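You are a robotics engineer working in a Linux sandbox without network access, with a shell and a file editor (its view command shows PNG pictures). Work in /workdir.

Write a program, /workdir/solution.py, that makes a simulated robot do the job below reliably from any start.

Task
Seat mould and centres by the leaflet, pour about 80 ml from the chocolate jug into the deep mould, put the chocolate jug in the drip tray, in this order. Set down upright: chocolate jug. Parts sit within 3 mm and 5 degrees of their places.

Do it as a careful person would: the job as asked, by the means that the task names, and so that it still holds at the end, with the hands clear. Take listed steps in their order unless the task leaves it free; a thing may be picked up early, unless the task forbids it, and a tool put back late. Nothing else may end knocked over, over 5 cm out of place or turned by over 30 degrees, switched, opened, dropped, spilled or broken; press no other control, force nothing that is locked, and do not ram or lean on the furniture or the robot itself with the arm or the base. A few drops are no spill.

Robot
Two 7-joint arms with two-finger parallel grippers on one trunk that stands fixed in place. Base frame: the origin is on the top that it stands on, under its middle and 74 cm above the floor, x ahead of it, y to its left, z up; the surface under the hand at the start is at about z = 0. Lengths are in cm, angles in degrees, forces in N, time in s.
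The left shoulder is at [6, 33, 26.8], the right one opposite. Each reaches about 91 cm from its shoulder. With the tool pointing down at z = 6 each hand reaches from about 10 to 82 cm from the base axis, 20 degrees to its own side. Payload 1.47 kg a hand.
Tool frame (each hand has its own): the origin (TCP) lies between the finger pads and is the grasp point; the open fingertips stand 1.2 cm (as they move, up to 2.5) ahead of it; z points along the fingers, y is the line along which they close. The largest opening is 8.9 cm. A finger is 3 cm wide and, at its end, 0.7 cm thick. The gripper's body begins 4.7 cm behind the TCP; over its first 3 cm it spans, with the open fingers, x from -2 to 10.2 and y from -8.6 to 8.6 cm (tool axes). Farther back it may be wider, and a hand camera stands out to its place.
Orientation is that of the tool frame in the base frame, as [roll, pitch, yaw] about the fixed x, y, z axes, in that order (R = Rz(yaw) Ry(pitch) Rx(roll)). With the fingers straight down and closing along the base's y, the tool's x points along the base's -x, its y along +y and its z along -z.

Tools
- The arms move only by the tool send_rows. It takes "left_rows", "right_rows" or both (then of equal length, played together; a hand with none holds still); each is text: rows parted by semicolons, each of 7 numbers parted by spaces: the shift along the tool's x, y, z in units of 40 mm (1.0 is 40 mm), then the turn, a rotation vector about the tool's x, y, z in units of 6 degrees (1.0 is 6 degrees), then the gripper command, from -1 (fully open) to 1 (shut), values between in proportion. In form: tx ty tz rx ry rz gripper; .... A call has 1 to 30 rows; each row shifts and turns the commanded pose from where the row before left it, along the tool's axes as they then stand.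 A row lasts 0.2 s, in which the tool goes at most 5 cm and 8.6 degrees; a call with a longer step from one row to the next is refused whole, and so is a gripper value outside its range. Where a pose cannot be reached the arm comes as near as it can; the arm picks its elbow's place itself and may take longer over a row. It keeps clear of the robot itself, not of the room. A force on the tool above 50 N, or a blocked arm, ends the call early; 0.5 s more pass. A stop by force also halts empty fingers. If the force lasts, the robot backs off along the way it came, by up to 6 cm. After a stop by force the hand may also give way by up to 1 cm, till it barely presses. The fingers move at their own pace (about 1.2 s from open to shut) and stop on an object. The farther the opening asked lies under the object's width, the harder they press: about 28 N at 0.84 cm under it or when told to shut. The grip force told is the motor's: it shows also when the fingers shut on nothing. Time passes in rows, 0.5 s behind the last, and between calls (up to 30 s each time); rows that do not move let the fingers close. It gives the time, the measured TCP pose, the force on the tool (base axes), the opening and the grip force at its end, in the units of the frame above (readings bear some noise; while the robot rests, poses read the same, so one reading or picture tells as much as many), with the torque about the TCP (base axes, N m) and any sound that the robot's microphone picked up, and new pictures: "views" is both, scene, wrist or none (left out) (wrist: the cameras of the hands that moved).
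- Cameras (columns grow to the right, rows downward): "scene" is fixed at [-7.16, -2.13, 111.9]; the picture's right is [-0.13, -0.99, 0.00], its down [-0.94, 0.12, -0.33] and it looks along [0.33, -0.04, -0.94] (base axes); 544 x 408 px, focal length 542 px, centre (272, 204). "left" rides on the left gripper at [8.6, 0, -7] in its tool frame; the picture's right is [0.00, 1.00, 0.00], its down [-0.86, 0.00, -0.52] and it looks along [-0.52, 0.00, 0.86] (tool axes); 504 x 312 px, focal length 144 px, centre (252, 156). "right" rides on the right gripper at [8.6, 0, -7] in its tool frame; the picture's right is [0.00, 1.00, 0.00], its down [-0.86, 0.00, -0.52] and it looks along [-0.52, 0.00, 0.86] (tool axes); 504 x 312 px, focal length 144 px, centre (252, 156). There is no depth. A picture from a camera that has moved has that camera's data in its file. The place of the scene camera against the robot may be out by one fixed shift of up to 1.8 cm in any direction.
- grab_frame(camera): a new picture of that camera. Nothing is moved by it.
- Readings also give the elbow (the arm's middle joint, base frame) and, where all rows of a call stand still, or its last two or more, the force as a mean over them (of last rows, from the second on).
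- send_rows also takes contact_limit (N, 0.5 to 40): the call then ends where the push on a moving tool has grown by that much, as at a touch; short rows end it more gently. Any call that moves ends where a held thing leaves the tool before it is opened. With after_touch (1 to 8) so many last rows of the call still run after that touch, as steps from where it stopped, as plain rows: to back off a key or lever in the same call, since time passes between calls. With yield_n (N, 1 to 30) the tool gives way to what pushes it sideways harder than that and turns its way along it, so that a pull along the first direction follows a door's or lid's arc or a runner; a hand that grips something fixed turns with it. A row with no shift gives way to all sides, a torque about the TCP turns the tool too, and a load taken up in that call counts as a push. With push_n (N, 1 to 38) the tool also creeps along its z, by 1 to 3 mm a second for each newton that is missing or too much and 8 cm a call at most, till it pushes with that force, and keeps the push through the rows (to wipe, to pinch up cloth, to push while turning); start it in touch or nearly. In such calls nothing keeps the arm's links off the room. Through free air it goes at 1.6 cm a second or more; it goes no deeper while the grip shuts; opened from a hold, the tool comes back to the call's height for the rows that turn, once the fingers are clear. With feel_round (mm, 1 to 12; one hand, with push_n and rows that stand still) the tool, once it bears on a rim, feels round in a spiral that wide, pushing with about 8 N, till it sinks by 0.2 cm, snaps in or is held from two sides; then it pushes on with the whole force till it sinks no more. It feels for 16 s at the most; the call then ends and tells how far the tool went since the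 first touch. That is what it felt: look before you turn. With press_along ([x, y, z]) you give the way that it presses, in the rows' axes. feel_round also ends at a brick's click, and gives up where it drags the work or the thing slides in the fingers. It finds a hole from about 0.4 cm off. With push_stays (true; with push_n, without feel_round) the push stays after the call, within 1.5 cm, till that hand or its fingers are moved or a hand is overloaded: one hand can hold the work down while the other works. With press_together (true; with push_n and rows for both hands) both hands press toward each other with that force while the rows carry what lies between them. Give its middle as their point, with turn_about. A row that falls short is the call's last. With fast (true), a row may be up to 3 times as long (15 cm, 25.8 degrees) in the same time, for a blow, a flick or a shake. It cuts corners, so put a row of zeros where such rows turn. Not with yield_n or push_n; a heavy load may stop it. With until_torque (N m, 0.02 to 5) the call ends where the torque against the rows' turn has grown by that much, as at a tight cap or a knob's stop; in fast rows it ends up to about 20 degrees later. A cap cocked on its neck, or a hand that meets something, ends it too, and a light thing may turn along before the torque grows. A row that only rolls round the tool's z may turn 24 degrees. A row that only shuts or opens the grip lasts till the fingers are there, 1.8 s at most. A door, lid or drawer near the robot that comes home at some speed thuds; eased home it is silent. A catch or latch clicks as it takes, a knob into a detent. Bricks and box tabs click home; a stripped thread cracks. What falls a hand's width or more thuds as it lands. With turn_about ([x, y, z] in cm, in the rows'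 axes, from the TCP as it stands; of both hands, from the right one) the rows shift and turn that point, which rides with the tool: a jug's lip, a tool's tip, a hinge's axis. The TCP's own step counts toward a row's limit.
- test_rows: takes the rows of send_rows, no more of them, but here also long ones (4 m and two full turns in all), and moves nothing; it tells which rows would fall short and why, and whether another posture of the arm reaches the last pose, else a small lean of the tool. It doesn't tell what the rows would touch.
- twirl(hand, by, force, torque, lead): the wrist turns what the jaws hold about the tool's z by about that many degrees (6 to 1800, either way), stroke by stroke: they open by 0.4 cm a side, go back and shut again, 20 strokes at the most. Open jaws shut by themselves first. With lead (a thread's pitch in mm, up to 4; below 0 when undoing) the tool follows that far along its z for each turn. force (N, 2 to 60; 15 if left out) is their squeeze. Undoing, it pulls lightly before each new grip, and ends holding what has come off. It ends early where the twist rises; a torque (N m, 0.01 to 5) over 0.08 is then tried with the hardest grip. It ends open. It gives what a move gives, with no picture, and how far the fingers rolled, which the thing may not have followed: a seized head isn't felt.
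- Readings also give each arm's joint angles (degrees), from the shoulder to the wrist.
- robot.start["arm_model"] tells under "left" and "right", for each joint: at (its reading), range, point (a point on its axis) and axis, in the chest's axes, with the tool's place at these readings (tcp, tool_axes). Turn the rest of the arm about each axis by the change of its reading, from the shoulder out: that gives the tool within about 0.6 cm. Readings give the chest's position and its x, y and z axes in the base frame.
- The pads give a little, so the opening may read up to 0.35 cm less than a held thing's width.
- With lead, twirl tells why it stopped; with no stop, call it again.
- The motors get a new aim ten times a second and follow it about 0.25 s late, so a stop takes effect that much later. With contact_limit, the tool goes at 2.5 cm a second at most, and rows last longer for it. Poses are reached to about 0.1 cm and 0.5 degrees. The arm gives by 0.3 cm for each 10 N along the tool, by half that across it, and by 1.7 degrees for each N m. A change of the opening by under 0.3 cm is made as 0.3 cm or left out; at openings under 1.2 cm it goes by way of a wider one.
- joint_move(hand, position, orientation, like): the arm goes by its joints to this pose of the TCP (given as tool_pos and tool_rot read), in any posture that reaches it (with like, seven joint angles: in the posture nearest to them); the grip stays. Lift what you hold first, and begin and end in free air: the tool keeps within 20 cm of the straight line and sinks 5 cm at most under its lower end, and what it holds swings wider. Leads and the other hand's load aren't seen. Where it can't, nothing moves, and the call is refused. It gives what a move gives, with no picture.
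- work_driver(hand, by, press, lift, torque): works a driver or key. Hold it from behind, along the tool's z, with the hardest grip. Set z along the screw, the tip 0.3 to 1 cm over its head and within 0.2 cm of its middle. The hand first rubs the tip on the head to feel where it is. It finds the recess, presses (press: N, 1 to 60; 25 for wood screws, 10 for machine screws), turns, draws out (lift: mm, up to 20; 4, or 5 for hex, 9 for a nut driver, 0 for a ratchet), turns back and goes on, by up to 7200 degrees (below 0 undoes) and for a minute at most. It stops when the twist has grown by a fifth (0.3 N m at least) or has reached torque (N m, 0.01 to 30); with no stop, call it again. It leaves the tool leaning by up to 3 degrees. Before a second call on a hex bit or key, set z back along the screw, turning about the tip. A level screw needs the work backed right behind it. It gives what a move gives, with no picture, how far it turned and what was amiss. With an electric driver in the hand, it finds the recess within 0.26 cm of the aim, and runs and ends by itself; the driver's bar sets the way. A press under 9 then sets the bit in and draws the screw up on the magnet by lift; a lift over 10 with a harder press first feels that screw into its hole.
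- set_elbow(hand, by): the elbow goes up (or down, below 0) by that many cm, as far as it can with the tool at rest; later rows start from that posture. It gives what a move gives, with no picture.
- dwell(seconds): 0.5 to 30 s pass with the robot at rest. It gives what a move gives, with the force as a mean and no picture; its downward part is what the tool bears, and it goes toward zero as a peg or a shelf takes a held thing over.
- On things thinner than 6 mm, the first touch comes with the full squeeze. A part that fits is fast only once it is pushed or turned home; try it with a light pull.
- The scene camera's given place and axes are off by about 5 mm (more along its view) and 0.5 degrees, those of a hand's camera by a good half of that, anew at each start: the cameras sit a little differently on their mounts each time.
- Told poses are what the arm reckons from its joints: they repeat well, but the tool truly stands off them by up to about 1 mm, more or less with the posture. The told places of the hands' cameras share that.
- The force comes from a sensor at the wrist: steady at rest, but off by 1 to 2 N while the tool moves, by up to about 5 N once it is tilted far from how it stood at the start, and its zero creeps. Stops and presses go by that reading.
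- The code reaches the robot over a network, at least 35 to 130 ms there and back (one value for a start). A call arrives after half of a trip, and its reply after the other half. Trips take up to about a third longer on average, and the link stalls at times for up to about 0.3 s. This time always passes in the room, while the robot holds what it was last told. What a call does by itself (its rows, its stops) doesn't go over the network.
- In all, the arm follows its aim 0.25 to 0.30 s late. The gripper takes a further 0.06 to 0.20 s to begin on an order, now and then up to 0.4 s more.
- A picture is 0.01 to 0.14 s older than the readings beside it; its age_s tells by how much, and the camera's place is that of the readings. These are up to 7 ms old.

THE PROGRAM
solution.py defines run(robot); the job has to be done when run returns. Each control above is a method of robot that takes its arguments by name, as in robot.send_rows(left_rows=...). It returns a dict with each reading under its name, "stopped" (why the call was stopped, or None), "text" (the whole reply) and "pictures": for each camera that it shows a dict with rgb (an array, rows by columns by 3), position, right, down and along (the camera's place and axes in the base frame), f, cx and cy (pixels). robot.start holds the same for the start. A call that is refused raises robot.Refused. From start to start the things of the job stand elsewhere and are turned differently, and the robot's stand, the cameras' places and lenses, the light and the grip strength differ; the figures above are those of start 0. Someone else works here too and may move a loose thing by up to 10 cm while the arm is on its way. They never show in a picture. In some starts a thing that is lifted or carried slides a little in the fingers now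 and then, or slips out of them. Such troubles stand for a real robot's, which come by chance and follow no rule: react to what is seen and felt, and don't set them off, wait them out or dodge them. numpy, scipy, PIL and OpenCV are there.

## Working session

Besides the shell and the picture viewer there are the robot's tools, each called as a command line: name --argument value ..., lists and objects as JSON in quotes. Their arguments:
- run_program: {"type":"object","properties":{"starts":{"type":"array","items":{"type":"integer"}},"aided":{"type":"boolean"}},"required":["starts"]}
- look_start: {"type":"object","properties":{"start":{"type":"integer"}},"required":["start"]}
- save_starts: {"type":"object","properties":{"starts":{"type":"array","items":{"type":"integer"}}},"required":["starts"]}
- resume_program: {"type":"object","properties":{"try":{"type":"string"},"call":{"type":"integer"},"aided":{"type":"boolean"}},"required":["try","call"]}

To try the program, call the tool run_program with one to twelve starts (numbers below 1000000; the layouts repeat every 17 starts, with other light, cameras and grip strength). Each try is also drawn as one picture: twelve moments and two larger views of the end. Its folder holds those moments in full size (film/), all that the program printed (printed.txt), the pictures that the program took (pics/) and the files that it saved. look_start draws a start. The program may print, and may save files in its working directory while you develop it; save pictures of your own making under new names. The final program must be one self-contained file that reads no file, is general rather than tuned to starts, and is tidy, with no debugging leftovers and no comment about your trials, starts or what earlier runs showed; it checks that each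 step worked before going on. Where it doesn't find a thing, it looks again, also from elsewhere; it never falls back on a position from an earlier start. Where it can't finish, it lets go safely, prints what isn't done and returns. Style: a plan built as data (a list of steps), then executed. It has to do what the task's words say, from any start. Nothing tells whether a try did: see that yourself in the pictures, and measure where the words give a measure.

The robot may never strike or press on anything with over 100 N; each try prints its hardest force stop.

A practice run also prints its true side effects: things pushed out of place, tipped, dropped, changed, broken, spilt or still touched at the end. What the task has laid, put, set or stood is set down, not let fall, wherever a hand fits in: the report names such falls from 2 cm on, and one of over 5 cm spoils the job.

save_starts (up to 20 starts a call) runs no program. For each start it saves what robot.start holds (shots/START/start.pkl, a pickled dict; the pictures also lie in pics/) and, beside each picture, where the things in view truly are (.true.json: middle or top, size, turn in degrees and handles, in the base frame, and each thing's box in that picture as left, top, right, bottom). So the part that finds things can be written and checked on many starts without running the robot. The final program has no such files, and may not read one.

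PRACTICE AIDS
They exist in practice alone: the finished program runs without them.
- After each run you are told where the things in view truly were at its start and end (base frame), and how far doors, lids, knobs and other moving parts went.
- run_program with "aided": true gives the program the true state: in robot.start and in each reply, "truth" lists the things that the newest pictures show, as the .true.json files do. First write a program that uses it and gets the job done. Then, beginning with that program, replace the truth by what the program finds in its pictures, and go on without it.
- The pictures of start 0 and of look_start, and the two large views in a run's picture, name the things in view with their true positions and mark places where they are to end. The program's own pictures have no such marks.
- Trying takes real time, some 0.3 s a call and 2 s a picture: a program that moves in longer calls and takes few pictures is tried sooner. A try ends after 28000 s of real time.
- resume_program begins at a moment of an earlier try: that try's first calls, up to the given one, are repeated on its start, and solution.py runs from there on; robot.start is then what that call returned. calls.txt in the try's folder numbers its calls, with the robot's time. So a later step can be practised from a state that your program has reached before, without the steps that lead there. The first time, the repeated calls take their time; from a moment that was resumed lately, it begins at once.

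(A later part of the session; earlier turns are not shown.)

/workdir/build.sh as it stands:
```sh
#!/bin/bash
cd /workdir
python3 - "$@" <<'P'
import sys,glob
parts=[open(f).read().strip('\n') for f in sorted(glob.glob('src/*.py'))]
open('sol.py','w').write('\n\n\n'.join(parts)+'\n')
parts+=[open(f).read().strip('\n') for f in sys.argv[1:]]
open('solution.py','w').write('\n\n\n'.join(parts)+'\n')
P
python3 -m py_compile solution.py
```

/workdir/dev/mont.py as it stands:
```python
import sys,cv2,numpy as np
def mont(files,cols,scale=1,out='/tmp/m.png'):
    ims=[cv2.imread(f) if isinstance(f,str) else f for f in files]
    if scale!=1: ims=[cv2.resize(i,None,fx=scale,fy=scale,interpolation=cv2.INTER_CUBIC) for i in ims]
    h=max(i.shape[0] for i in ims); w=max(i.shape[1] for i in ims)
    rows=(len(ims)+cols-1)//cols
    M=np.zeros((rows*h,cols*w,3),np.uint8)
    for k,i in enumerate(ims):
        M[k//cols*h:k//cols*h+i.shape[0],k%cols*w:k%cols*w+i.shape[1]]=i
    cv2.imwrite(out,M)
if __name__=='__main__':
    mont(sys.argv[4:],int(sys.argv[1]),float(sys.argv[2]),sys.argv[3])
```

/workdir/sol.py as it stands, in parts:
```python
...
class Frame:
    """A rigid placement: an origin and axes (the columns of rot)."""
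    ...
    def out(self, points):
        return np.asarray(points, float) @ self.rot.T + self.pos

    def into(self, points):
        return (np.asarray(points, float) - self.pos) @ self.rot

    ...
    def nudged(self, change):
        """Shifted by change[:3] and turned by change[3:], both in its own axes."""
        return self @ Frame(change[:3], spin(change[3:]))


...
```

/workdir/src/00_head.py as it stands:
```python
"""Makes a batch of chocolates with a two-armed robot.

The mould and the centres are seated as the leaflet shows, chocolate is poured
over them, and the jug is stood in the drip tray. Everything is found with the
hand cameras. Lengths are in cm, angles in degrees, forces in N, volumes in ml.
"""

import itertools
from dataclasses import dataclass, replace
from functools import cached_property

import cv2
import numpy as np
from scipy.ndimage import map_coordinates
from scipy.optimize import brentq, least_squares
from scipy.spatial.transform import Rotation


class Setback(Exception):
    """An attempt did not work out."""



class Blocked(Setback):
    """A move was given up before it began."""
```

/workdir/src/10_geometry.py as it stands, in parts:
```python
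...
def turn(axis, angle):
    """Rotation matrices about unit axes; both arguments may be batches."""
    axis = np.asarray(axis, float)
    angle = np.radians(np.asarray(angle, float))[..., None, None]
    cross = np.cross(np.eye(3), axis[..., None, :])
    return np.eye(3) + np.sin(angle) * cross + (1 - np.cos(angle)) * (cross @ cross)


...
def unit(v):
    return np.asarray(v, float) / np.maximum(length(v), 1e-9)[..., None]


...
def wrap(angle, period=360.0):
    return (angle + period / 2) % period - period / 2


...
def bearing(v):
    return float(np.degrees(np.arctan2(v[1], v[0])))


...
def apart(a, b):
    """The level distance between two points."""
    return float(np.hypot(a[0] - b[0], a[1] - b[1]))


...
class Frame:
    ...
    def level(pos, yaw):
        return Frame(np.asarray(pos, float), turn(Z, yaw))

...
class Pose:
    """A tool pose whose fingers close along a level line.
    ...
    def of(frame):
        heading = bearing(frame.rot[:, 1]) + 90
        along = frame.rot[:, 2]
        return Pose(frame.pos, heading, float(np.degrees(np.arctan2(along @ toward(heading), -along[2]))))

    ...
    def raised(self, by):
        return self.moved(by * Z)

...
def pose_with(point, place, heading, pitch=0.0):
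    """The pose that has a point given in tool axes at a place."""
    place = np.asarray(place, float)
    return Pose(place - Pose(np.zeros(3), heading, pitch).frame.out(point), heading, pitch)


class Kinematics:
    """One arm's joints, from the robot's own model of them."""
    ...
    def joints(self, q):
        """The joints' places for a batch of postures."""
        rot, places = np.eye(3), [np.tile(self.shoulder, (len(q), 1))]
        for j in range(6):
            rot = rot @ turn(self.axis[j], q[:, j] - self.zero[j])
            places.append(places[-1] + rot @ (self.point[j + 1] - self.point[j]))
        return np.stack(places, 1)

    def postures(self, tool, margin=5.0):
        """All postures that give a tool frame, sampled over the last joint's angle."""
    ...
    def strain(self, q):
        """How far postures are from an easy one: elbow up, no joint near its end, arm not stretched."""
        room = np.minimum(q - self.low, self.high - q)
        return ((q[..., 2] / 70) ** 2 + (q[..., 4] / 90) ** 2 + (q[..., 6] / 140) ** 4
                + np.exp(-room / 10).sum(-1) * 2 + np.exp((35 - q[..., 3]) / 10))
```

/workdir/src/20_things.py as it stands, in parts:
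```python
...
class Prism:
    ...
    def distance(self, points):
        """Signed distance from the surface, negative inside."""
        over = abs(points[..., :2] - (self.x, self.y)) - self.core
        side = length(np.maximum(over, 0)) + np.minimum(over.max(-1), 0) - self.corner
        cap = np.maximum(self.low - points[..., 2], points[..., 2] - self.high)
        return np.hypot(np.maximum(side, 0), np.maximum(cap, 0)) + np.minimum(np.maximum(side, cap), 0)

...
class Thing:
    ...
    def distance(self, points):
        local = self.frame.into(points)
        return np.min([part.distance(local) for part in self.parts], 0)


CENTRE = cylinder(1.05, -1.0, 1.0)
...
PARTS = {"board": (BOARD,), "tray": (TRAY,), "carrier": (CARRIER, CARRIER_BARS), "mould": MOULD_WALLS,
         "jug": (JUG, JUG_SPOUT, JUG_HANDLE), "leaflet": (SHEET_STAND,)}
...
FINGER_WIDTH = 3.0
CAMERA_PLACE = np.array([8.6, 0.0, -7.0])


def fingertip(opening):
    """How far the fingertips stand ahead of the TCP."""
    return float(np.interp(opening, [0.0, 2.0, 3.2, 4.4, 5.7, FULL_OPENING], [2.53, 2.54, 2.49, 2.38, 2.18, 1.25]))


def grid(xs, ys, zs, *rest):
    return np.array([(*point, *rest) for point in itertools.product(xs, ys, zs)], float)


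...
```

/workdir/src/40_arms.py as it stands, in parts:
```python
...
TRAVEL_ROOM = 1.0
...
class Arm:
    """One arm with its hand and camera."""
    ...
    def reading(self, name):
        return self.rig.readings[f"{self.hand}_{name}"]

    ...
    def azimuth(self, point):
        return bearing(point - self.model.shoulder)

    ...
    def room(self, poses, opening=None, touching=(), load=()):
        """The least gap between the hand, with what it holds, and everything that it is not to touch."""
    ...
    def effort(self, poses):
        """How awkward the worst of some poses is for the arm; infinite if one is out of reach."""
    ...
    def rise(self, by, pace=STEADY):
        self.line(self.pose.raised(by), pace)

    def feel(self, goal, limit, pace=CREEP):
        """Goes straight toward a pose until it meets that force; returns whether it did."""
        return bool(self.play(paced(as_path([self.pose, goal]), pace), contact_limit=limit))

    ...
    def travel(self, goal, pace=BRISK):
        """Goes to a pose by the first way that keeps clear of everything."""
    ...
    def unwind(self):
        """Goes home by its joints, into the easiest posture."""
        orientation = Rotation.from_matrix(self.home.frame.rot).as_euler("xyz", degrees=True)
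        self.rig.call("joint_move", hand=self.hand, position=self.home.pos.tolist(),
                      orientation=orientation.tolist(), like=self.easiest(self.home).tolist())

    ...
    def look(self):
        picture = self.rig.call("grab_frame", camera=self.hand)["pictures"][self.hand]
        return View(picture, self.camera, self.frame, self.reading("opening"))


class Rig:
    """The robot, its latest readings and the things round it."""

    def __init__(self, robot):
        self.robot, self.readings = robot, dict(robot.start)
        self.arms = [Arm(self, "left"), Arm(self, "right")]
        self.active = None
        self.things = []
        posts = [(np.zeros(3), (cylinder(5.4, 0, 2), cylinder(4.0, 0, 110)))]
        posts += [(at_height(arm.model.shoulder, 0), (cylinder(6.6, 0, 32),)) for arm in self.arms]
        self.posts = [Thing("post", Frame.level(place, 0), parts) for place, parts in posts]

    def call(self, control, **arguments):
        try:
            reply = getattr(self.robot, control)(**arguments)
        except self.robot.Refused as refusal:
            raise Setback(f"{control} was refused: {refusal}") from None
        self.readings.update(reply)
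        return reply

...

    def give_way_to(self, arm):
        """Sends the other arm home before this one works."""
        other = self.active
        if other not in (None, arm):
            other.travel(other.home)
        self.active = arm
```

```bash
cd /workdir && python3 - <<'E'
s=open('src/00_head.py').read().replace('"""\n\n\n\nclass Blocked','"""\n\n\nclass Blocked')
open('src/00_head.py','w').write(s)
E
cat > src/30_views.py <<'E'
# ---------------------------------------------------------------- pictures


class Camera:
    """What has been learnt of a hand camera: its mounting error and how it shows the table's colour."""

    def __init__(self):
        self.error = np.zeros(6)
        self.table = None


def hand_hulls(opening):
    """Convex pieces, in tool axes, that hide the scene from the hand's own camera."""
    tip, inner = fingertip(opening), opening / 2
    blade = grid([-1.5, 1.5], [inner, inner + 0.7], [tip, tip - 4.0])
    back = grid([-1.5, 1.5], [inner + 0.3, inner + 1.35], [tip - 1.9, tip - 5.5])
    link = np.concatenate([grid([-1.5, 1.8], [inner + 0.7, inner + 2.3], [tip - 4.0]),
                           grid([-1.5, 1.8], [min(inner + 0.7, 1.5 + inner / 2), 7.0 + inner / 2], [-6.0])])
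    body = grid([-2.0, 2.1], [-7.0, 7.0], [-4.6, -8.0])
    return [piece * (1, side, 1) for piece in (blade, back, link) for side in (1, -1)] + [body]


class View:
    """A picture from a hand camera, with its colours told relative to the table's."""

    def __init__(self, picture, camera, tool, opening):
        axes = np.array([picture["right"], picture["down"], picture["along"]]).T
        self.told = Frame(np.array(picture["position"]), Rotation.from_matrix(axes).as_matrix())
        self.focal, self.middle = picture["f"], np.array([picture["cx"], picture["cy"]]) - 0.5
        self.camera, self.tool, self.opening = camera, tool, opening
        self.rgb = picture["rgb"]
        if camera.table is None:
            pixels = self.project(grid(range(14, 56), range(-44, 45), [0.0]))
            camera.table = np.median(self.sample(self.rgb, pixels[self.shows(pixels)]), 0) + 4

    @property
    def frame(self):
        return self.told.nudged(self.camera.error)

    @property
    def colours(self):
        return ((self.rgb + 4.0) / self.camera.table).astype(np.float32)

    def project(self, points, error=None):
        local = (self.frame if error is None else self.told.nudged(error)).into(points)
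        return local[..., :2] / np.maximum(local[..., 2:], 0.05) * self.focal + self.middle

    def cover(self, hulls, margin=2):
        """A mask of the pixels that some convex pieces take up."""
        mask = np.zeros(self.rgb.shape[:2], np.uint8)
        for hull in hulls:
            cv2.fillConvexPoly(mask, cv2.convexHull(self.project(hull).round().astype(np.int32)), 1)
        return cv2.dilate(mask, np.ones((2 * margin + 1,) * 2, np.uint8)) > 0

    @cached_property
    def unhidden(self):
        return ~self.cover([self.tool.out(hull) for hull in hand_hulls(self.opening)])

    @staticmethod
    def sample(image, pixels):
        spots = [pixels[..., 1], pixels[..., 0]]
        if image.ndim == 2:
            return map_coordinates(image, spots, float, 1)
        return np.stack([map_coordinates(image[..., k], spots, float, 1) for k in range(image.shape[2])], -1)

    def shows(self, pixels):
        return self.sample(self.unhidden.astype(np.uint8), pixels) > 0.99
E
cat > dev/data.py <<'E'
import pickle,numpy as np,cv2,json
from sol import *
from mont import mont
np.set_printoptions(suppress=True,precision=2,linewidth=200)
def tool_of(last,h): return Frame(np.array(last[h+'_tool_pos']),Rotation.from_euler('xyz',last[h+'_tool_rot'],degrees=True).as_matrix())
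def survey(path):
    d=pickle.load(open(path,'rb')); cams={'left':Camera(),'right':Camera()}
    return [View(s['pic'],cams[s['hand']],tool_of(s['last'],s['hand']),s['last'][s['hand']+'_opening']) for s in d['shots']],d['truth']
def bgr(v,g=1.0): return (255*(v.rgb[...,::-1]/255.)**g).astype(np.uint8).copy()
E
./build.sh && ./py - <<'E'
from data import *
d=pickle.load(open('runs/004_start0/S.pkl','rb'))
ims=[];cam=Camera()
for s in d[19:25]:
    v=View(s['pic'],cam,Frame(*s['pose']),s['opening'])
    im=bgr(v,.6); e=cv2.Canny(v.unhidden.astype(np.uint8)*255,50,100)>0; im[e]=(0,0,255); ims.append(im[160:])
mont(ims,3,1.2,'/tmp/m.png')
for s in d[:19:2]:
    c=s['pic']['rgb'].reshape(-1,3)+4.; u=np.log(c[:,0]/c[:,1]);v=np.log(c[:,1]/c[:,2]); m=(u>.25)&(v>.4)&(c[:,0]>60); print(np.median(c[m],0),np.round([np.median(u[m]),np.median(v[m])],2),end=' | ')
for r in (17,22,25):
    V,T=survey(f'runs/010_start{r}/S.pkl'); print()
    for w in V:
        c=w.rgb.reshape(-1,3)+4.; u=np.log(c[:,0]/c[:,1]);v=np.log(c[:,1]/c[:,2]); m=(u>.25)&(v>.4)&(c[:,0]>60); print(np.median(c[m],0),end=' ')
    print(V[0].camera.table,V[1].camera.table)
E
```

```text
[172. 112.  55.] [0.41 0.68] | [156. 101.  48.] [0.42 0.69] | [157. 101.  49.] [0.43 0.72] | [139.  90.  44.] [0.42 0.66] | [149.  97.  47.] [0.43 0.69] | [148.  96.  47.] [0.42 0.68] | [151.  98.  48.] [0.42 0.66] | [150.  97.  47.] [0.43 0.69] | [144.  94.  45.] [0.42 0.69] | [136.  90.  46.] [0.42 0.66] | 
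[187. 118.  55.] [173. 106.  50.] [177. 111.  52.] [181. 111.  52.] [184. 115.  53.] [164. 103.  49.] [190. 120.  58.] [173. 106.  51.] [174. 109.  55.] [166. 103.  53.] [187.68 123.61  60.64] [178.92 114.47  56.41]

[158. 100.  50.] [157. 101.  46.] [172. 112.  63.] [178. 115.  53.] [173. 113.  63.] [162. 103.  52.] [170. 108.  57.] [174. 113.  54.] [155.  99.  47.] [156. 100.  47.] [168.95 124.16  73.57] [155.16 111.66  65.51]

[136.  93.  50.] [147. 100.  52.] [138.  97.  59.] [166. 113.  58.] [145. 102.  61.] [146. 102.  57.] [145. 102.  59.] [160. 109.  58.] [151. 103.  54.] [161. 110.  57.] [146.39 114.48  74.51] [146.11 109.14  69.89]
```

View /tmp/m.png

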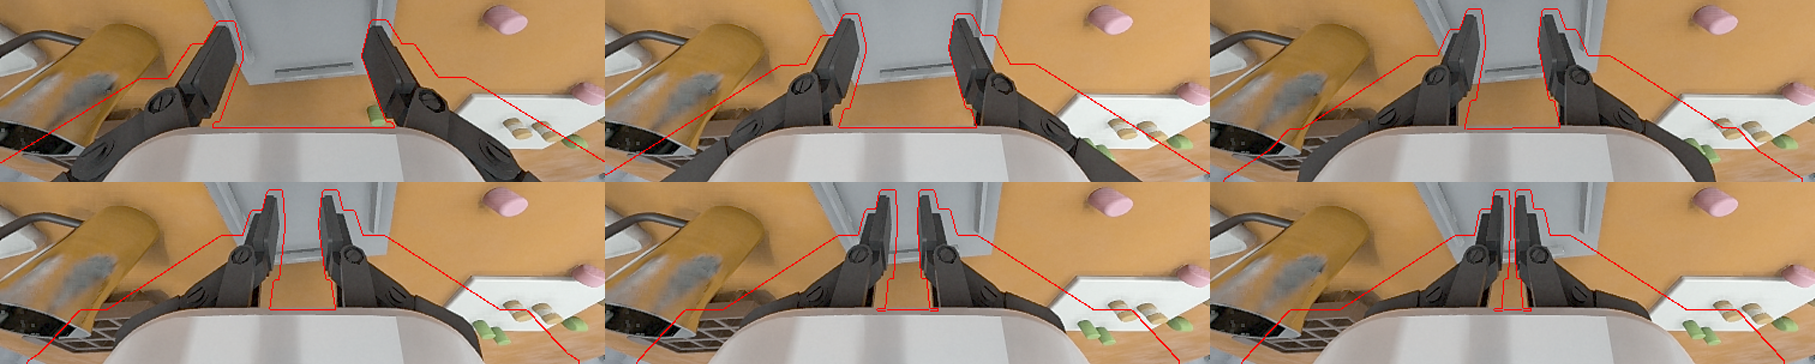

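```bash
cd /workdir && python3 - <<'E'
s=open('src/30_views.py').read()
s=s.replace('''            pixels = self.project(grid(range(14, 56), range(-44, 45), [0.0]))
            camera.table = np.median(self.sample(self.rgb, pixels[self.shows(pixels)]), 0) + 4
''','''            camera.table = self.table_colour()

    def table_colour(self):
        """The commonest strong colour on the plane in front of the robot."""
        pixels = self.project(grid(range(14, 56), range(-44, 45), [0.0]))
        colours = self.sample(self.rgb, pixels[self.shows(pixels)]) + 4
        strength = np.log(colours.max(1) / colours.min(1))
        return np.median(colours[abs(strength - np.percentile(strength, 75)) < 0.15], 0)
''')
open('src/30_views.py','w').write(s)
E
cat > src/32_finding.py <<'E'
# ---------------------------------------------------------------- finding things

WHITE_HUE = np.array([-0.46, -0.70])
KINDS = ("marshmallow", "biscuit", "marzipan")


def ramp(value, zero, one):
    return np.clip((value - zero) / (one - zero), 0, 1)


def hue(colours):
    """Two shade-free coordinates: paleness (0 for the table, 1 for white) and, across it, greenness."""
    logs = np.log(np.maximum(colours, 0.02))
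    ratios = logs[..., :2] - logs[..., 1:]
    across = np.array([WHITE_HUE[1], -WHITE_HUE[0]])
    return ratios @ WHITE_HUE / (WHITE_HUE @ WHITE_HUE), ratios @ unit(across)


def not_table(colours):
    return ramp(hue(colours)[0], 0.25, 0.55)


def pale(colours):
    return ramp(hue(colours)[0], 0.4, 0.7) * ramp(colours[..., 1], 0.45, 0.75)


def dark(colours):
    return np.maximum(ramp(hue(colours)[0], 0.12, 0.3) * ramp(colours[..., 1], 0.8, 0.55),
                      ramp(colours[..., 1], 0.4, 0.25))


def pink(colours):
    paleness, greenness = hue(colours)
    return ramp(greenness, -0.1, -0.2) * ramp(paleness, 0.2, 0.45) * ramp(colours[..., 0], 0.25, 0.4)


def green(colours):
    return ramp(hue(colours)[1], 0.2, 0.36) * ramp(colours[..., 1], 0.25, 0.4)


def tan(colours):
    paleness, greenness = hue(colours)
    yellowness = 1 - colours @ (0.735, 0.0, 0.265) / colours[..., 1]
    return (ramp(yellowness, 0.035, 0.08) * ramp(greenness, 0.22, 0.14) * ramp(paleness, 0.1, 0.25)
            * ramp(paleness, 0.85, 0.65) * ramp(colours[..., 1], 0.45, 0.7))


LOOKS = {"marshmallow": pink, "biscuit": tan, "marzipan": green}


class Chart:
    """A plan view of a rectangle of the table, made from pictures."""

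    def __init__(self, views, low=(-12, -72), high=(108, 72), step=0.5):
        self.views, self.step = views, step
        self.points = np.stack(np.meshgrid(*(np.arange(a, b, step) for a, b in zip(low, high)), [0.0],
                                           indexing="ij"), -1)[:, :, 0]

    @staticmethod
    def around(views, point, reach, step):
        return Chart(views, point[:2] - reach, point[:2] + reach, step)

    def layer(self, looks, height):
        """How well the plane at a height has some looks: the median over the views, nan where none shows it."""
        layers = []
        for view in self.views:
            pixels = view.project(self.points + height * Z).astype(np.float32)
            image = np.where(view.unhidden, looks(view.colours), np.nan).astype(np.float32)
            layers.append(cv2.remap(image, pixels, None, cv2.INTER_LINEAR, borderValue=np.nan))
        ordered = np.sort(layers, 0)
        count = np.isfinite(ordered).sum(0)[None]
        return sum(np.take_along_axis(ordered, i, 0)[0] for i in (np.maximum(count - 1, 0) // 2, count // 2)) / 2

    def tabletop(self):
        """A mask of the table's top."""
        plain = cv2.erode((self.layer(not_table, 0.0) < 0.3).astype(np.uint8), np.ones((5, 5), np.uint8))
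        patches = cv2.findContours(plain, cv2.RETR_EXTERNAL, cv2.CHAIN_APPROX_SIMPLE)[0]
        largest = max(map(cv2.contourArea, patches))
        outline = cv2.convexHull(np.concatenate([p for p in patches if cv2.contourArea(p) > largest / 4]))
        return cv2.fillConvexPoly(np.zeros_like(plain), outline, 1) > 0

    def match(self, layer, stencil, reach, yaws, allowed=True):
        """The level frame at which a stencil (weights over points in its own axes) fits a layer best, and how well."""
        span = np.arange(-round(reach / self.step), round(reach / self.step) + 1) * self.step
        points = grid(span, span, [0.0]).reshape(len(span), len(span), 3)
        filled = np.nan_to_num(layer, nan=0.4).astype(np.float32)
        best = -np.inf, None
        for yaw in yaws:
            scores = cv2.filter2D(filled, -1, stencil(points @ turn(Z, yaw)), borderType=cv2.BORDER_REPLICATE)
            scores = np.where(allowed, scores, -np.inf)
            spot = np.unravel_index(scores.argmax(), scores.shape)
            if scores[spot] > best[0]:
                best = scores[spot], Frame.level(self.points[spot], yaw)
        return best[1], best[0]


def share(mask):
    return mask / max(mask.sum(), 1)


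def flat_distance(parts, points):
    return np.min([replace(part, low=-99.0, high=99.0).distance(points) for part in parts], 0)


def patch_stencil(*parts, rim=1.5):
    """Counts a shape, above all its edge, for and the ring round it against."""
    def stencil(points):
        gap = flat_distance(parts, points)
        inside = (share(gap < -0.2) + share((gap < -0.2) & (gap > -rim))) / 2
        return inside - share((gap > 0.3) & (gap < rim + 0.3))
    return stencil


def leaflet_stencil(points):
    """The foot of the sheet: something behind a line as long as it, bare table before it and at both ends."""
    u, v = abs(points[..., 0]) - SHEET.long / 2, points[..., 1]
    behind = (v > 0.2) & (v < 3.0)
    ends = share(behind & (u > 1.0) & (u < 4.0))
    return share(behind & (u < 0)) - 0.6 * share((u < 0) & (v < -0.2) & (v > -2.0)) - 0.4 * ends


@dataclass(frozen=True)
class Sign:
    """How a thing shows from above."""

    looks: object
    height: float
    stencil: object
    reach: float
    yaws: range
    least: float = 0.55


SIGNS = {
    "leaflet": Sign(not_table, 0.0, leaflet_stencil, 26, range(0, 360, 2), 0.7),
    "carrier": Sign(pale, 0.5, patch_stencil(CARRIER), 18, range(0, 180, 3)),
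    "board": Sign(pale, 0.8, patch_stencil(BOARD), 17, range(0, 180, 3)),
    "tray": Sign(pale, 1.0, patch_stencil(TRAY), 11, range(0, 180, 4)),
    "mould": Sign(dark, 3.5, patch_stencil(MOULD, MOULD_TABS), 15, range(0, 180, 3)),
    "jug": Sign(dark, 8.0, patch_stencil(JUG), 6, range(1), 0.3),
}


def spot(name, chart, allowed=True, height=None):
    """The level frame at which a chart shows a thing, or None."""
    sign = SIGNS[name]
    layer = chart.layer(sign.looks, sign.height if height is None else height)
    frame, score = chart.match(layer, sign.stencil, sign.reach, sign.yaws, allowed)
    print(name, round(float(score), 2), end=" ")
    return frame if score > sign.least else None
E
./build.sh && cat > /tmp/t1.py <<'E'
from data import *
import time
ims=[]
for r in (17,22,25):
    V,T=survey(f'runs/010_start{r}/S.pkl')
    t=time.time();C=Chart(V); top=C.tabletop()
    for n in SIGNS:
        f=spot(n,C,top); print(f and (f.pos[:2],round(f.yaw)),end='; ')
    print(time.time()-t)
    print([(t['name'],t.get('centre',t.get('top')),t['yaw']) for t in T if 'centre' not in t['name']])
    a=np.stack([C.layer(dark,8),C.layer(pale,.8),C.layer(dark,3.5)],-1)*(.4+.6*top[...,None])
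    C=Chart(V,step=.25)
    b=np.stack([C.layer(tan,1.6),C.layer(green,1.6),C.layer(pink,1.6)],-1)
    ims+=[(cv2.resize(np.nan_to_num(a,nan=.2),None,fx=2,fy=2)[::-1,::-1]*255).astype(np.uint8),(np.nan_to_num(b,nan=.2)[::-1,::-1]*255).astype(np.uint8)]
mont(ims[::2]+ims[1::2],3,1,'/tmp/m.png')
E
./py /tmp/t1.py
```

```text
leaflet 1.0 (array([56.5, -5. ]), -90); carrier 0.98 (array([20.5, -8. ]), 9); board 0.94 (array([45.5, 26. ]), 90); tray 0.97 (array([ 26.5, -43. ]), 108); mould 0.93 (array([ 46.5, -37. ]), 96); jug 0.89 (array([ 27., -26.]), 0); 2.747471809387207
[('steel carrier', [20.7, -8.2, 0.7], 9.0), ('deep mould', [46.6, -37.2, 3.0], -82.0), ('chocolate jug', [26.2, -27.4, 4.3], -128.0), ('drip tray', [26.7, -43.1, 0.4], -73.0)]
leaflet 0.92 (array([47., 24.]), -10); carrier 0.93 (array([ 48., -15.]), 165); board 0.92 (array([19.5, -2.5]), 177); tray 0.93 (array([88.5, -7.5]), 16); mould 0.82 (array([72. , 12.5]), 177); jug 0.8 (array([68.,  0.]), 0); 2.794671058654785
[('steel carrier', [48.0, -14.9, 0.7], -15.0), ('deep mould', [71.7, 12.5, 3.0], -1.0), ('chocolate jug', [67.4, -2.4, 4.3], -94.0), ('drip tray', [87.8, -7.8, 0.4], 17.0)]
leaflet 0.89 (array([62., 22.]), -8); carrier 0.94 (array([50.5, -1.5]), 69); board 0.9 (array([21.,  5.]), 0); tray 0.88 (array([ 90.5, -11.5]), 28); mould 0.81 (array([80. , 11.5]), 174); jug 0.83 (array([71., -8.]), 0); 2.477569341659546
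[('steel carrier', [50.8, -1.1, 0.7], -110.0), ('deep mould', [79.9, 11.4, 3.0], -5.0), ('chocolate jug', [70.6, -6.1, 4.3], 108.0), ('drip tray', [90.9, -11.1, 0.4], 29.0), ('leaflet', [62.9, 32.0, 13.3], -6.0), ('white board', [21.0, 5.0, 0.4], 0.0)]
```

View /tmp/m.png

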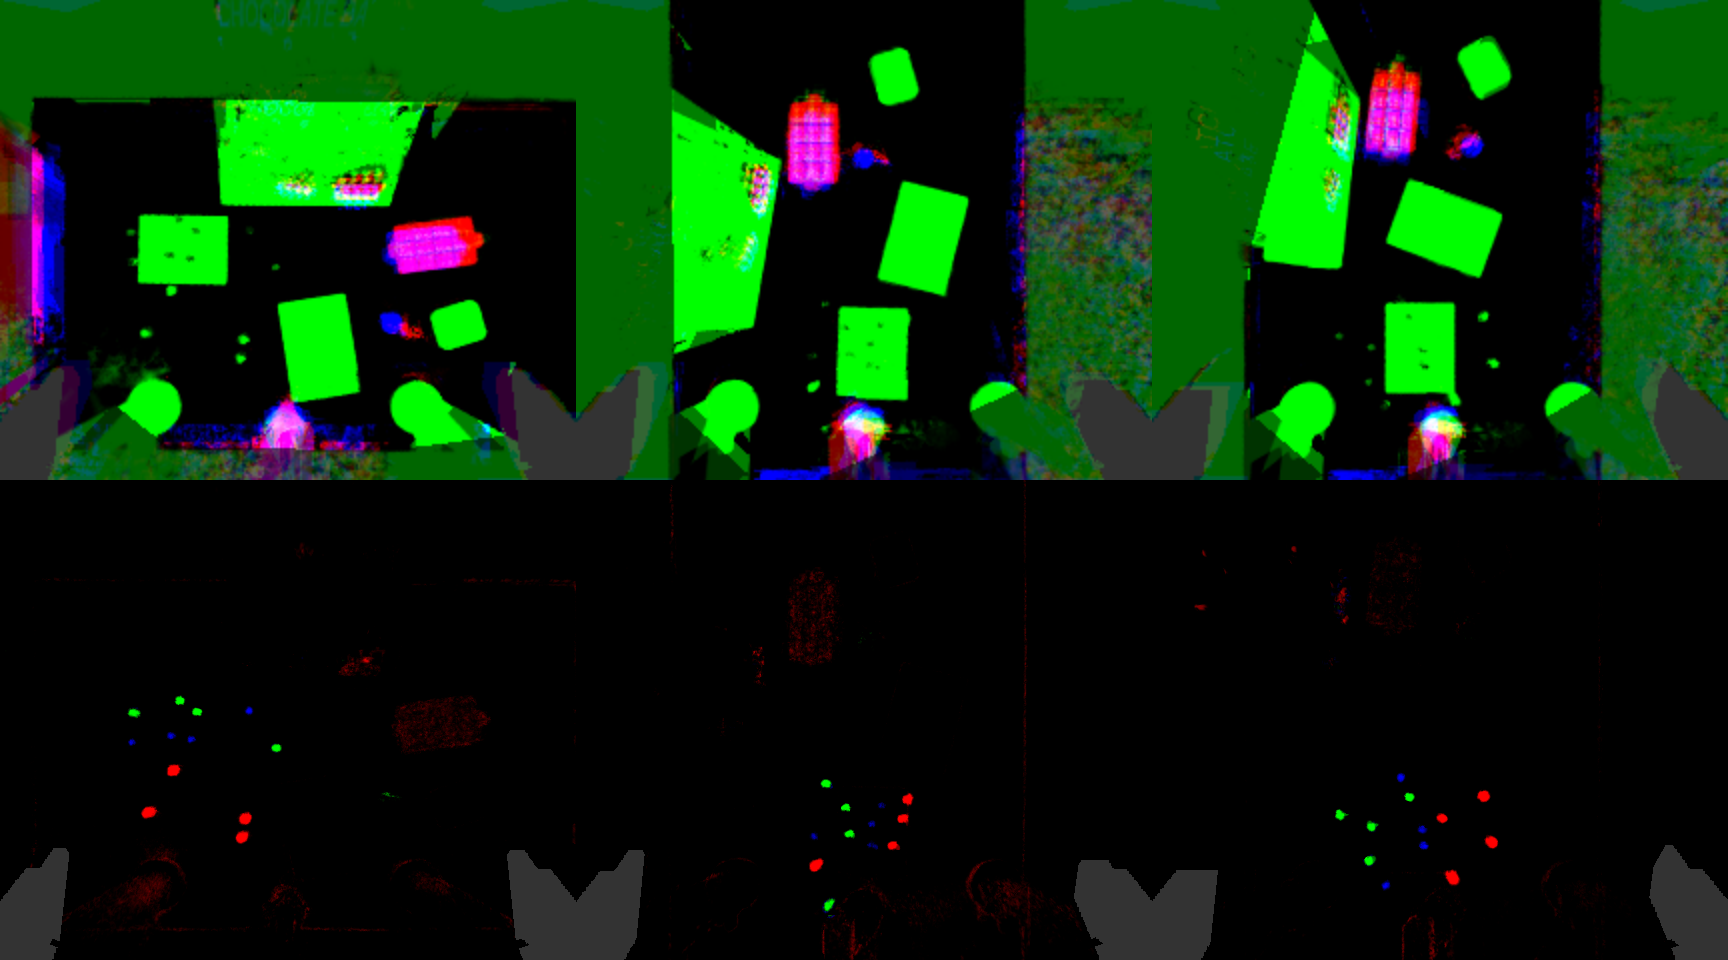

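```bash
cd /workdir && python3 - <<'E'
s=open('src/32_finding.py').read()
s=s.replace('''    print(name, round(float(score), 2), end=" ")\n''','')
open('src/32_finding.py','w').write(s)
s=open('src/40_arms.py').read()
s=s.replace('''        return View(picture, self.camera, self.frame, self.reading("opening"))
''','''        return View(picture, self.camera, self.frame, self.reading("opening"))

    def observe(self, point, distance, heading=None, pitch=10.0):
        """Looks at a point from about that distance, heading and pitch; at pitch 10 straight from above."""
        heading = self.azimuth(point) if heading is None else heading
        options = []
        for farther, turned, tipped in itertools.product((0, 6, 14), range(-180, 180, 20), (0, -10, 15, 30)):
            pose = pose_with(CAMERA_PLACE + (distance + farther) * SIGHT_LINE, point, heading + turned, pitch + tipped)
            options.append((farther / 3 + abs(turned) / 40 + abs(tipped) / 10, pose))
        tries = 0
        for _, pose in sorted(options, key=lambda option: option[0]):
            if tries < 6 and self.effort([pose]) < 4.0 and self.room([pose]) > TRAVEL_ROOM:
                try:
                    self.travel(pose)
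                    return self.look()
                except Blocked:
                    tries += 1
        raise Blocked(f"the {self.hand} hand cannot look at {np.round(point)}")
''')
s=s.replace('''    def give_way_to(self, arm):''','''    def nearest_arm(self, point):
        return min(self.arms, key=lambda arm: apart(point, arm.model.shoulder) - 8 * (arm is self.active))

    def give_way_to(self, arm):''')
open('src/40_arms.py','w').write(s)
s=open('src/20_things.py').read()
s=s.replace('''CAMERA_PLACE = np.array([8.6, 0.0, -7.0])
''','''CAMERA_PLACE = np.array([8.6, 0.0, -7.0])
SIGHT_LINE = turn(Y, -10) @ Z
''')
open('src/20_things.py','w').write(s)
E
cat > dev/collect.py <<'E'
def run(robot):
    import pickle, time
    rig=Rig(robot); S=[]; T={}
    L,R=rig.arms
    look0=Arm.look
    state={'tag':'survey'}
    def look(self):
        r=self.rig.call("grab_frame", camera=self.hand); pic=r["pictures"][self.hand]
        for t in r.get('truth',[]): T[(t['name'],tuple(t.get('centre',t.get('top'))))]=t
        S.append(dict(tag=state['tag'],hand=self.hand,pic=pic,truth=r.get('truth'),last={k:v for k,v in rig.readings.items() if k not in('pictures','truth','text','arm_model')}))
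        return View(pic, self.camera, self.frame, self.reading("opening"))
    Arm.look=look
    def tr(f,*a,**k):
        try: return f(*a,**k)
        except Setback as e: print('SETBACK',state['tag'],e)
    t0=time.time()
    try:
        V=[a.look() for a in rig.arms]
        for a in rig.arms: a.unwind(); V.append(a.look())
        for a,s in((L,1),(R,-1)):
            for x,y,h,p in[(30,12,-20,15),(56,15,-10,25)]:
                a.travel(Pose(np.array([x,s*y,37.]),s*h,p)); V.append(a.look())
        C=Chart(V); top=C.tabletop(); W={}
        for n in SIGNS:
            f=spot(n,C,top); print(n,f and (f.pos[:2],round(f.yaw)))
            if n=='leaflet': f=f@Frame(np.zeros(3),turn(X,61))
            if n=='mould': f=Frame(f.pos+2*Z,f.rot)
            W[n]=Thing(n,f,PARTS[n]); rig.things.append(W[n])
        cs=[t for t in T.values() if 'centre' in t['name']]
        for t in cs: rig.things.append(Thing(t['name'],Frame.level(t['centre'],0),(CENTRE,)))
        for a in(R,L):
            state['tag']='carrier'; p=W['carrier'].frame.pos
            for tw,d,pi in[(-90,24,10),(0,20,25),(90,24,10)]: tr(a.observe,p,d,a.azimuth(p)+tw,pi)
        state['tag']='leaflet'; f=W['leaflet'].frame
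        for uv,d in[((12.7,6.6,0),20),((0,16,0),32)]:
            p=f.out(uv); tr(rig.nearest_arm(p).observe,p,d,f.yaw+90,55)
        for n,d in(('mould',20),('tray',18),('jug',20)):
            state['tag']=n; p=W[n].frame.pos+(4*Z if n=='jug' else 0); a=rig.nearest_arm(p)
            for tw,pi in[(-50,10),(50,25)]: tr(a.observe,p,d,a.azimuth(p)+tw,pi)
            if n=='jug':
                for tw in(60,0,-60): tr(a.observe,p+2*Z,15,a.azimuth(p)+tw,40)
        state['tag']='board'; p=W['board'].frame.pos; a=rig.nearest_arm(p)
        for tw in(-60,60): tr(a.observe,p,26,a.azimuth(p)+tw,10)
        cs.sort(key=lambda t:-t['tilt']); cs=cs[:3]+[t for t in cs[3:] if 'bisc' in t['name']][:2]+cs[-2:]
        for i,t in enumerate(cs):
            p=np.array(t['centre']); a=rig.nearest_arm(p); a.asked=3.4
            state['tag']=f'top {i}'; tr(a.observe,p,17,None,10)
            state['tag']=f'hover {i}'
            me=[x for x in rig.things if np.allclose(x.frame.pos,p)]
            opts=[Pose(p+2.8*Z,a.azimuth(p)+tw) for tw in range(-105,106,15)]
            opts=sorted(opts,key=lambda o:a.effort([o])-min(a.room([o],touching=me),1)*3)
            for g in opts[:5]:
                try:
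                    a.travel(g.raised(4)); print('hover err',np.round(a.frame.pos-g.raised(4).pos,2),'eff %.2f room %.2f'%(a.effort([g]),a.room([g],touching=me)),'strain %.2f'%a.model.strain(np.array(a.reading('joint angles')))); a.look()
                    if not t['tilt']:
                        state['tag']=f'low {i}'; touch=a.feel(g,2.0,(0.5,2)); print('  low err',np.round(a.frame.pos-g.pos,2),touch); a.look(); a.rise(4)
                    break
                except Setback as e: print('SETBACK',e)
    finally:
        pickle.dump(dict(shots=S,truth=list(T.values())),open('S.pkl','wb'))
        print('t',rig.readings['t'],'real',time.time()-t0)
E
./build.sh dev/collect.py
```

```text
(no output)
```

run_program --starts '[204]' --aided true

```text
start 204: the program ran to its end; ended at 196 s after 192 calls; force stops 0; side effects: none; picture: runs/012_start204/film.png
truly, at the start (base frame, cm): steel carrier middle [20.7, -8.2, 0.7], turned 9.0 degrees; deep mould middle [46.6, -37.2, 3.0], turned -82.0 degrees; marshmallow centre middle [24.6, 34.8, 1.0], turned -32.0 degrees; biscuit centre middle [42.3, 38.3, 1.3], turned -122.0 degrees; marzipan centre middle [49.6, 38.6, 1.0], turned 179.0 degrees; biscuit centre middle [43.8, 28.7, 1.8], turned 21.0 degrees; marzipan centre middle [52.6, 26.8, 1.8], turned 75.0 degrees; marshmallow centre middle [35.1, 28.6, 1.0], turned -89.0 degrees; marshmallow centre middle [23.2, 10.4, 1.0], turned -125.0 degrees; marzipan centre middle [49.8, 22.5, 1.8], turned 76.0 degrees; biscuit centre middle [42.9, 23.7, 1.8], turned 46.0 degrees; marzipan centre middle [40.9, 2.8, 1.0], turned 42.0 degrees; biscuit centre middle [50.2, 9.4, 1.0], turned 78.0 degrees; marshmallow centre middle [18.5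, 11.3, 1.0], turned -159.0 degrees; chocolate jug middle [26.2, -27.4, 4.3], turned -128.0 degrees; drip tray top [26.7, -43.1, 0.4], turned -73.0 degrees
truly, at the end (base frame, cm): steel carrier middle [20.7, -8.2, 0.7], turned 9.0 degrees; deep mould middle [46.6, -37.2, 3.0], turned -82.0 degrees; marshmallow centre middle [24.6, 34.8, 1.0], turned -32.0 degrees; biscuit centre middle [42.3, 38.3, 1.3], turned -122.0 degrees; marzipan centre middle [49.6, 38.6, 1.0], turned 179.0 degrees; biscuit centre middle [50.6, 30.5, 1.8], turned 31.0 degrees; marzipan centre middle [52.6, 26.8, 1.8], turned 75.0 degrees; marshmallow centre middle [35.1, 28.6, 1.0], turned -89.0 degrees; marshmallow centre middle [23.2, 10.4, 1.0], turned -125.0 degrees; marzipan centre middle [49.8, 22.5, 1.8], turned 76.0 degrees; biscuit centre middle [42.9, 23.7, 1.8], turned 46.0 degrees; marzipan centre middle [40.9, 2.8, 1.0], turned 42.0 degrees; biscuit centre middle [50.2, 9.4, 1.0], turned 78.0 degrees; marshmallow centre middle [18.5, 11.3, 1.0], turned -159.0 degrees; chocolate jug middle [26.2, -27.4, 4.3], turned -128.0 degrees; drip tray top [26.7, -43.1, 0.4], turned -73.0 degrees
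leaflet (array([56.5, -5. ]), -90)
carrier (array([20.5, -8. ]), 9)
board (array([45.5, 26. ]), 90)
tray (array([ 26.5, -43. ]), 108)
mould (array([ 46.5, -37. ]), 96)
jug (array([ 27. , -26.5]), 0)
hover err [ 0.11 -0.13  0.04] eff 0.02 room 0.53 strain 0.11
hover err [-0.08  0.07  0.02] eff 0.39 room 0.55 strain 1.08
hover err [ 0.06  0.   -0.03] eff 0.12 room 0.83 strain 1.53
hover err [0.07 0.   0.01] eff 0.09 room 1.33 strain 1.46
  low err [-0.13 -0.04 -0.14] False
hover err [-0.03  0.03  0.04] eff 0.09 room 1.33 strain 1.21
  low err [-0.04  0.01 -0.08] False
hover err [ 0.01  0.   -0.03] eff 0.01 room 1.02 strain 0.66
  low err [0.04 0.   0.03] False
hover err [-0.1   0.14 -0.14] eff 0.90 room 1.33 strain 0.89
  low err [ 0.   -0.01  0.03] False
t 195.7 real 148.93871545791626
```

```bash
cd /workdir && grep -c set_elbow runs/012_start204/calls.txt; ./py - <<'E'
from data import *
d=pickle.load(open('runs/012_start204/S.pkl','rb'))
st=pickle.load(open('shots/0/start.pkl','rb'));K={h:Kinematics(st,h) for h in('left','right')}
for i,s in enumerate(d['shots']):
    h=s['hand'];f=tool_of(s['last'],h);P=Pose.of(f);q=K[h].postures(f);q=q[K[h].strain(q).argmin()]
    if i%2==0: print(i,s['tag'],h[0],P.pos.round(0),round(wrap(P.heading-bearing(P.pos-K[h].shoulder))),round(P.pitch),np.round(s['last'][h+'_joint angles']),np.round(s['last'][h+'_elbow']),K[h].joints(q[None])[0,3].round(0))
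mont([s['pic']['rgb'][...,::-1].copy() for s in d['shots'][8:28]],5,.72,'/tmp/m.png')
E
```

```text
13
0 survey l [37. 14. 38.] -148 0 [  52.  -22.  -16.  112.   -6.   89. -142.] [ 3. 39. 56.] [26. 48. 43.]
2 survey l [30. 36. 37.] -6 15 [ -8. -59.   0. 141.   2.  83.  -8.] [-16.  30.  46.] [-16.  30.  46.]
4 survey l [30. 12. 37.] 21 15 [  5. -48.  25. 132.  18.  78.   3.] [-13.  32.  50.] [-6. 44. 52.]
6 survey r [ 30. -12.  37.] -22 15 [  5. -48.  25. 133.  17.  78.   3.] [-13. -32.  50.] [ -6. -43.  52.]
8 carrier r [14. -4. 16.] -104 10 [ 48. -30.  31. 154.   7.  55. 102.] [ -3. -39.  54.] [  0. -40.  55.]
10 carrier r [ 27. -12.  16.] 104 10 [  65.  -29.  -26.  154.   -3.   55. -105.] [  4. -43.  55.] [  2. -41.  55.]
12 carrier l [17.  1.  9.] 0 25 [ 54. -21.  33. 171.  57.   4. -40.] [-0. 36. 56.] [ 5. 38. 56.]
14 leaflet r [ 46. -18.   9.] -21 55 [ 113.  -39.  -90.  159. -135.   60.  128.] [ 18. -48.  50.] [ 18. -21.  52.]
16 mould r [ 43. -31.  14.] -58 10 [ 41. -18. -34. 150. -28.  44.  83.] [  4. -38.  56.] [  3. -32.  56.]
18 tray r [ 25. -36.  10.] -67 10 [ 22. -64. -30. 181. -41.  65. 103.] [-16. -44.  44.] [ 10. -50.  51.]
20 jug r [ 21. -23.  16.] -68 10 [ 38. -70.  10. 176.  -1.  71.  74.] [-15. -48.  41.] [-14. -49.  42.]
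22 jug r [ 25. -36.   8.] 86 40 [ -11.  -32.  -40.  173.   17.   54. -133.] [ -6. -34.  54.] [ -6. -34.  54.]
24 jug r [ 23. -18.   8.] -105 40 [ 23. -15.  47. 160. -22.  60. 145.] [  1. -31.  56.] [  4. -32.  56.]
26 board l [41. 20. 18.] 70 10 [ 14. -18.  10. 145.  -9.  50.  79.] [ 2. 33. 56.] [ 3. 34. 56.]
28 hover 0 l [50. 38.  8.] 0 0 [ 13.   9. -20. 134.   5.  37.  -3.] [16. 33. 55.] [15. 34. 55.]
30 hover 1 l [35. 29.  8.] 15 0 [ 58. -28. -55. 162. -36.  41.  41.] [ 4. 45. 54.] [ 2. 34. 56.]
32 hover 2 l [42. 38.  8.] 0 0 [ 71. -20. -81. 147. -31.  41.  23.] [ 8. 43. 55.] [ 9. 34. 56.]
34 hover 3 l [44. 29.  9.] 0 0 [ 86. -13. -81. 145. -21.  39.  16.] [11. 39. 55.] [10. 33. 56.]
36 top 4 l [36. 26. 10.] 0 10 [ 55. -35. -48. 165. -44.  38.  30.] [ 1. 47. 53.] [-2. 35. 55.]
38 low 4 l [43. 24.  5.] 0 0 [ 83.  11. -66. 147.  21.  30. -15.] [12. 26. 55.] [13. 31. 56.]
40 hover 5 l [50.  9.  8.] 0 0 [ 77.  28. -52. 119.  30.  47. -21.] [14. 18. 51.] [19. 27. 53.]
42 top 6 l [13. 16. 10.] 28 10 [ 125. -116.  -64.  181.  -74.  114.   82.] [26. 53. 16.] [20. 39. 53.]
44 low 6 l [18. 11.  4.] 15 0 [ 78. -19. -23. 173. -17.  26.  26.] [ 7. 38. 56.] [ 4. 37. 56.]
```

View /tmp/m.png

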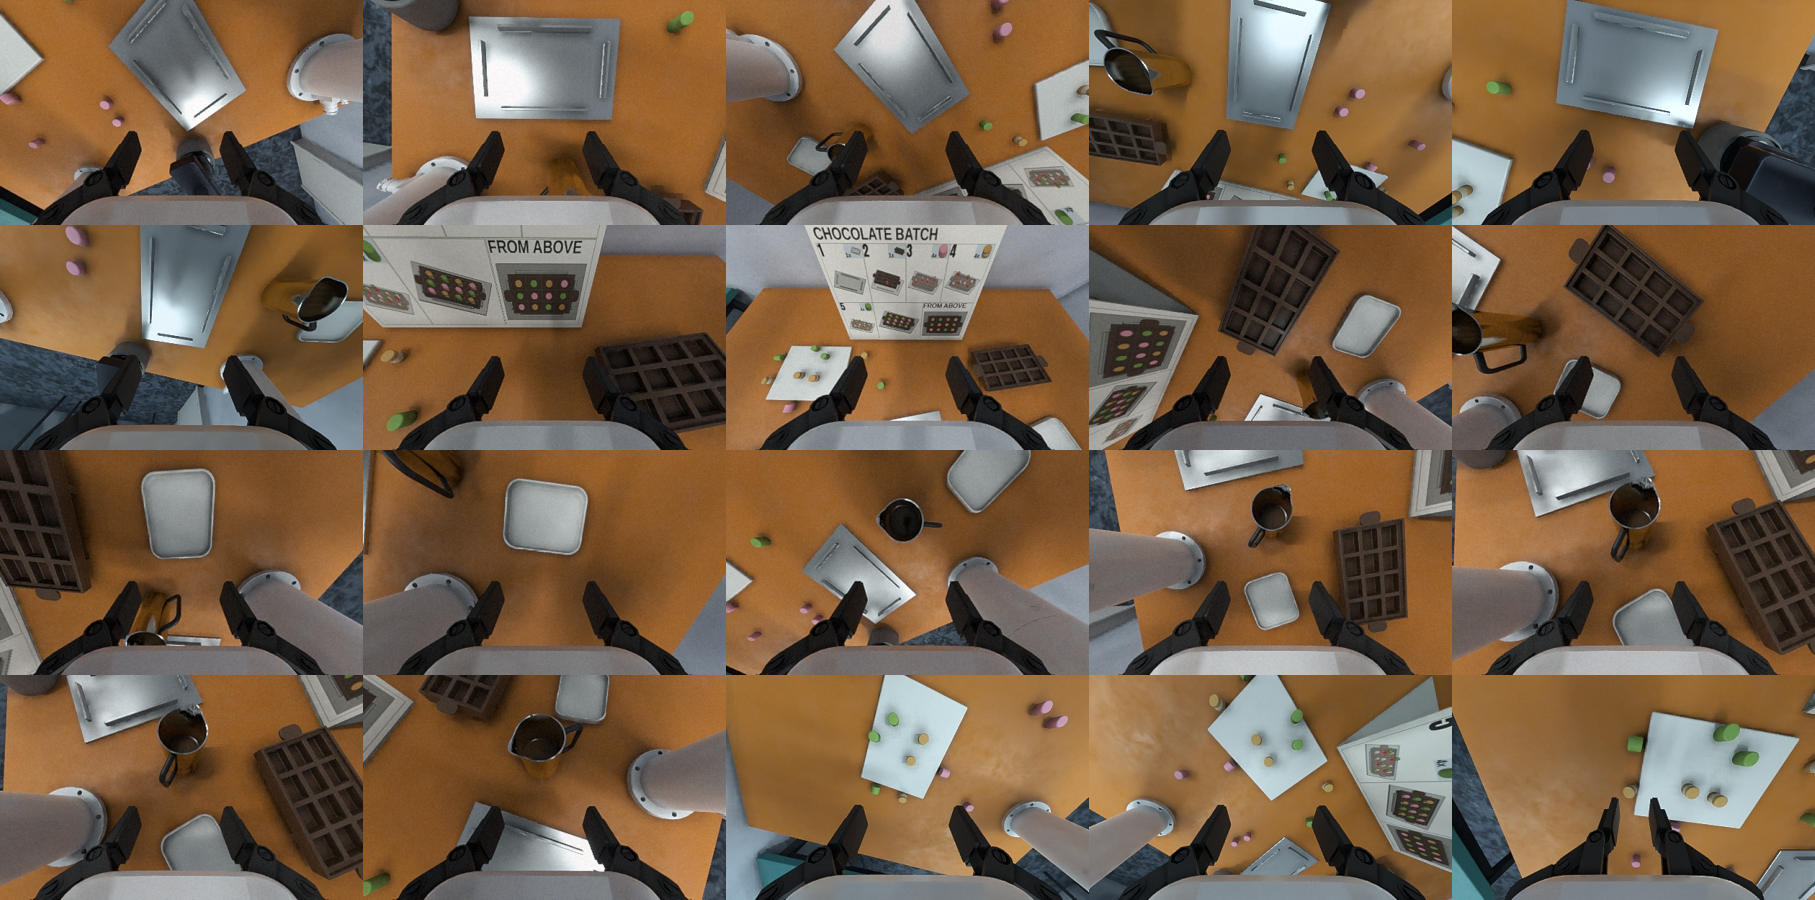

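```bash
cd /workdir && ./py - <<'E'
from data import *
ims=[cv2.imread(f'shots/{s}/pics/000_scene.png') for s in (5,8,107,110)]
for r in (22,25):
    V,T=survey(f'runs/010_start{r}/S.pkl'); ims+=[bgr(V[0]),bgr(V[2])]
mont(ims,4,.85,'/tmp/m.png')
for s in (5,8,107,110):
    st=pickle.load(open(f'shots/{s}/start.pkl','rb')); print(st['left_elbow'],st['right_elbow'])
E
```

```text
[3.8, 37.7, 56.09] [2.7, -42.3, 54.92]
[-4.41, 35.1, 54.61] [5.51, -33.5, 56.61]
[-1.3, 36.4, 55.5] [3.99, -44.78, 54.1]
[0.5, 36.18, 55.9] [5.19, -34.39, 56.51]
```

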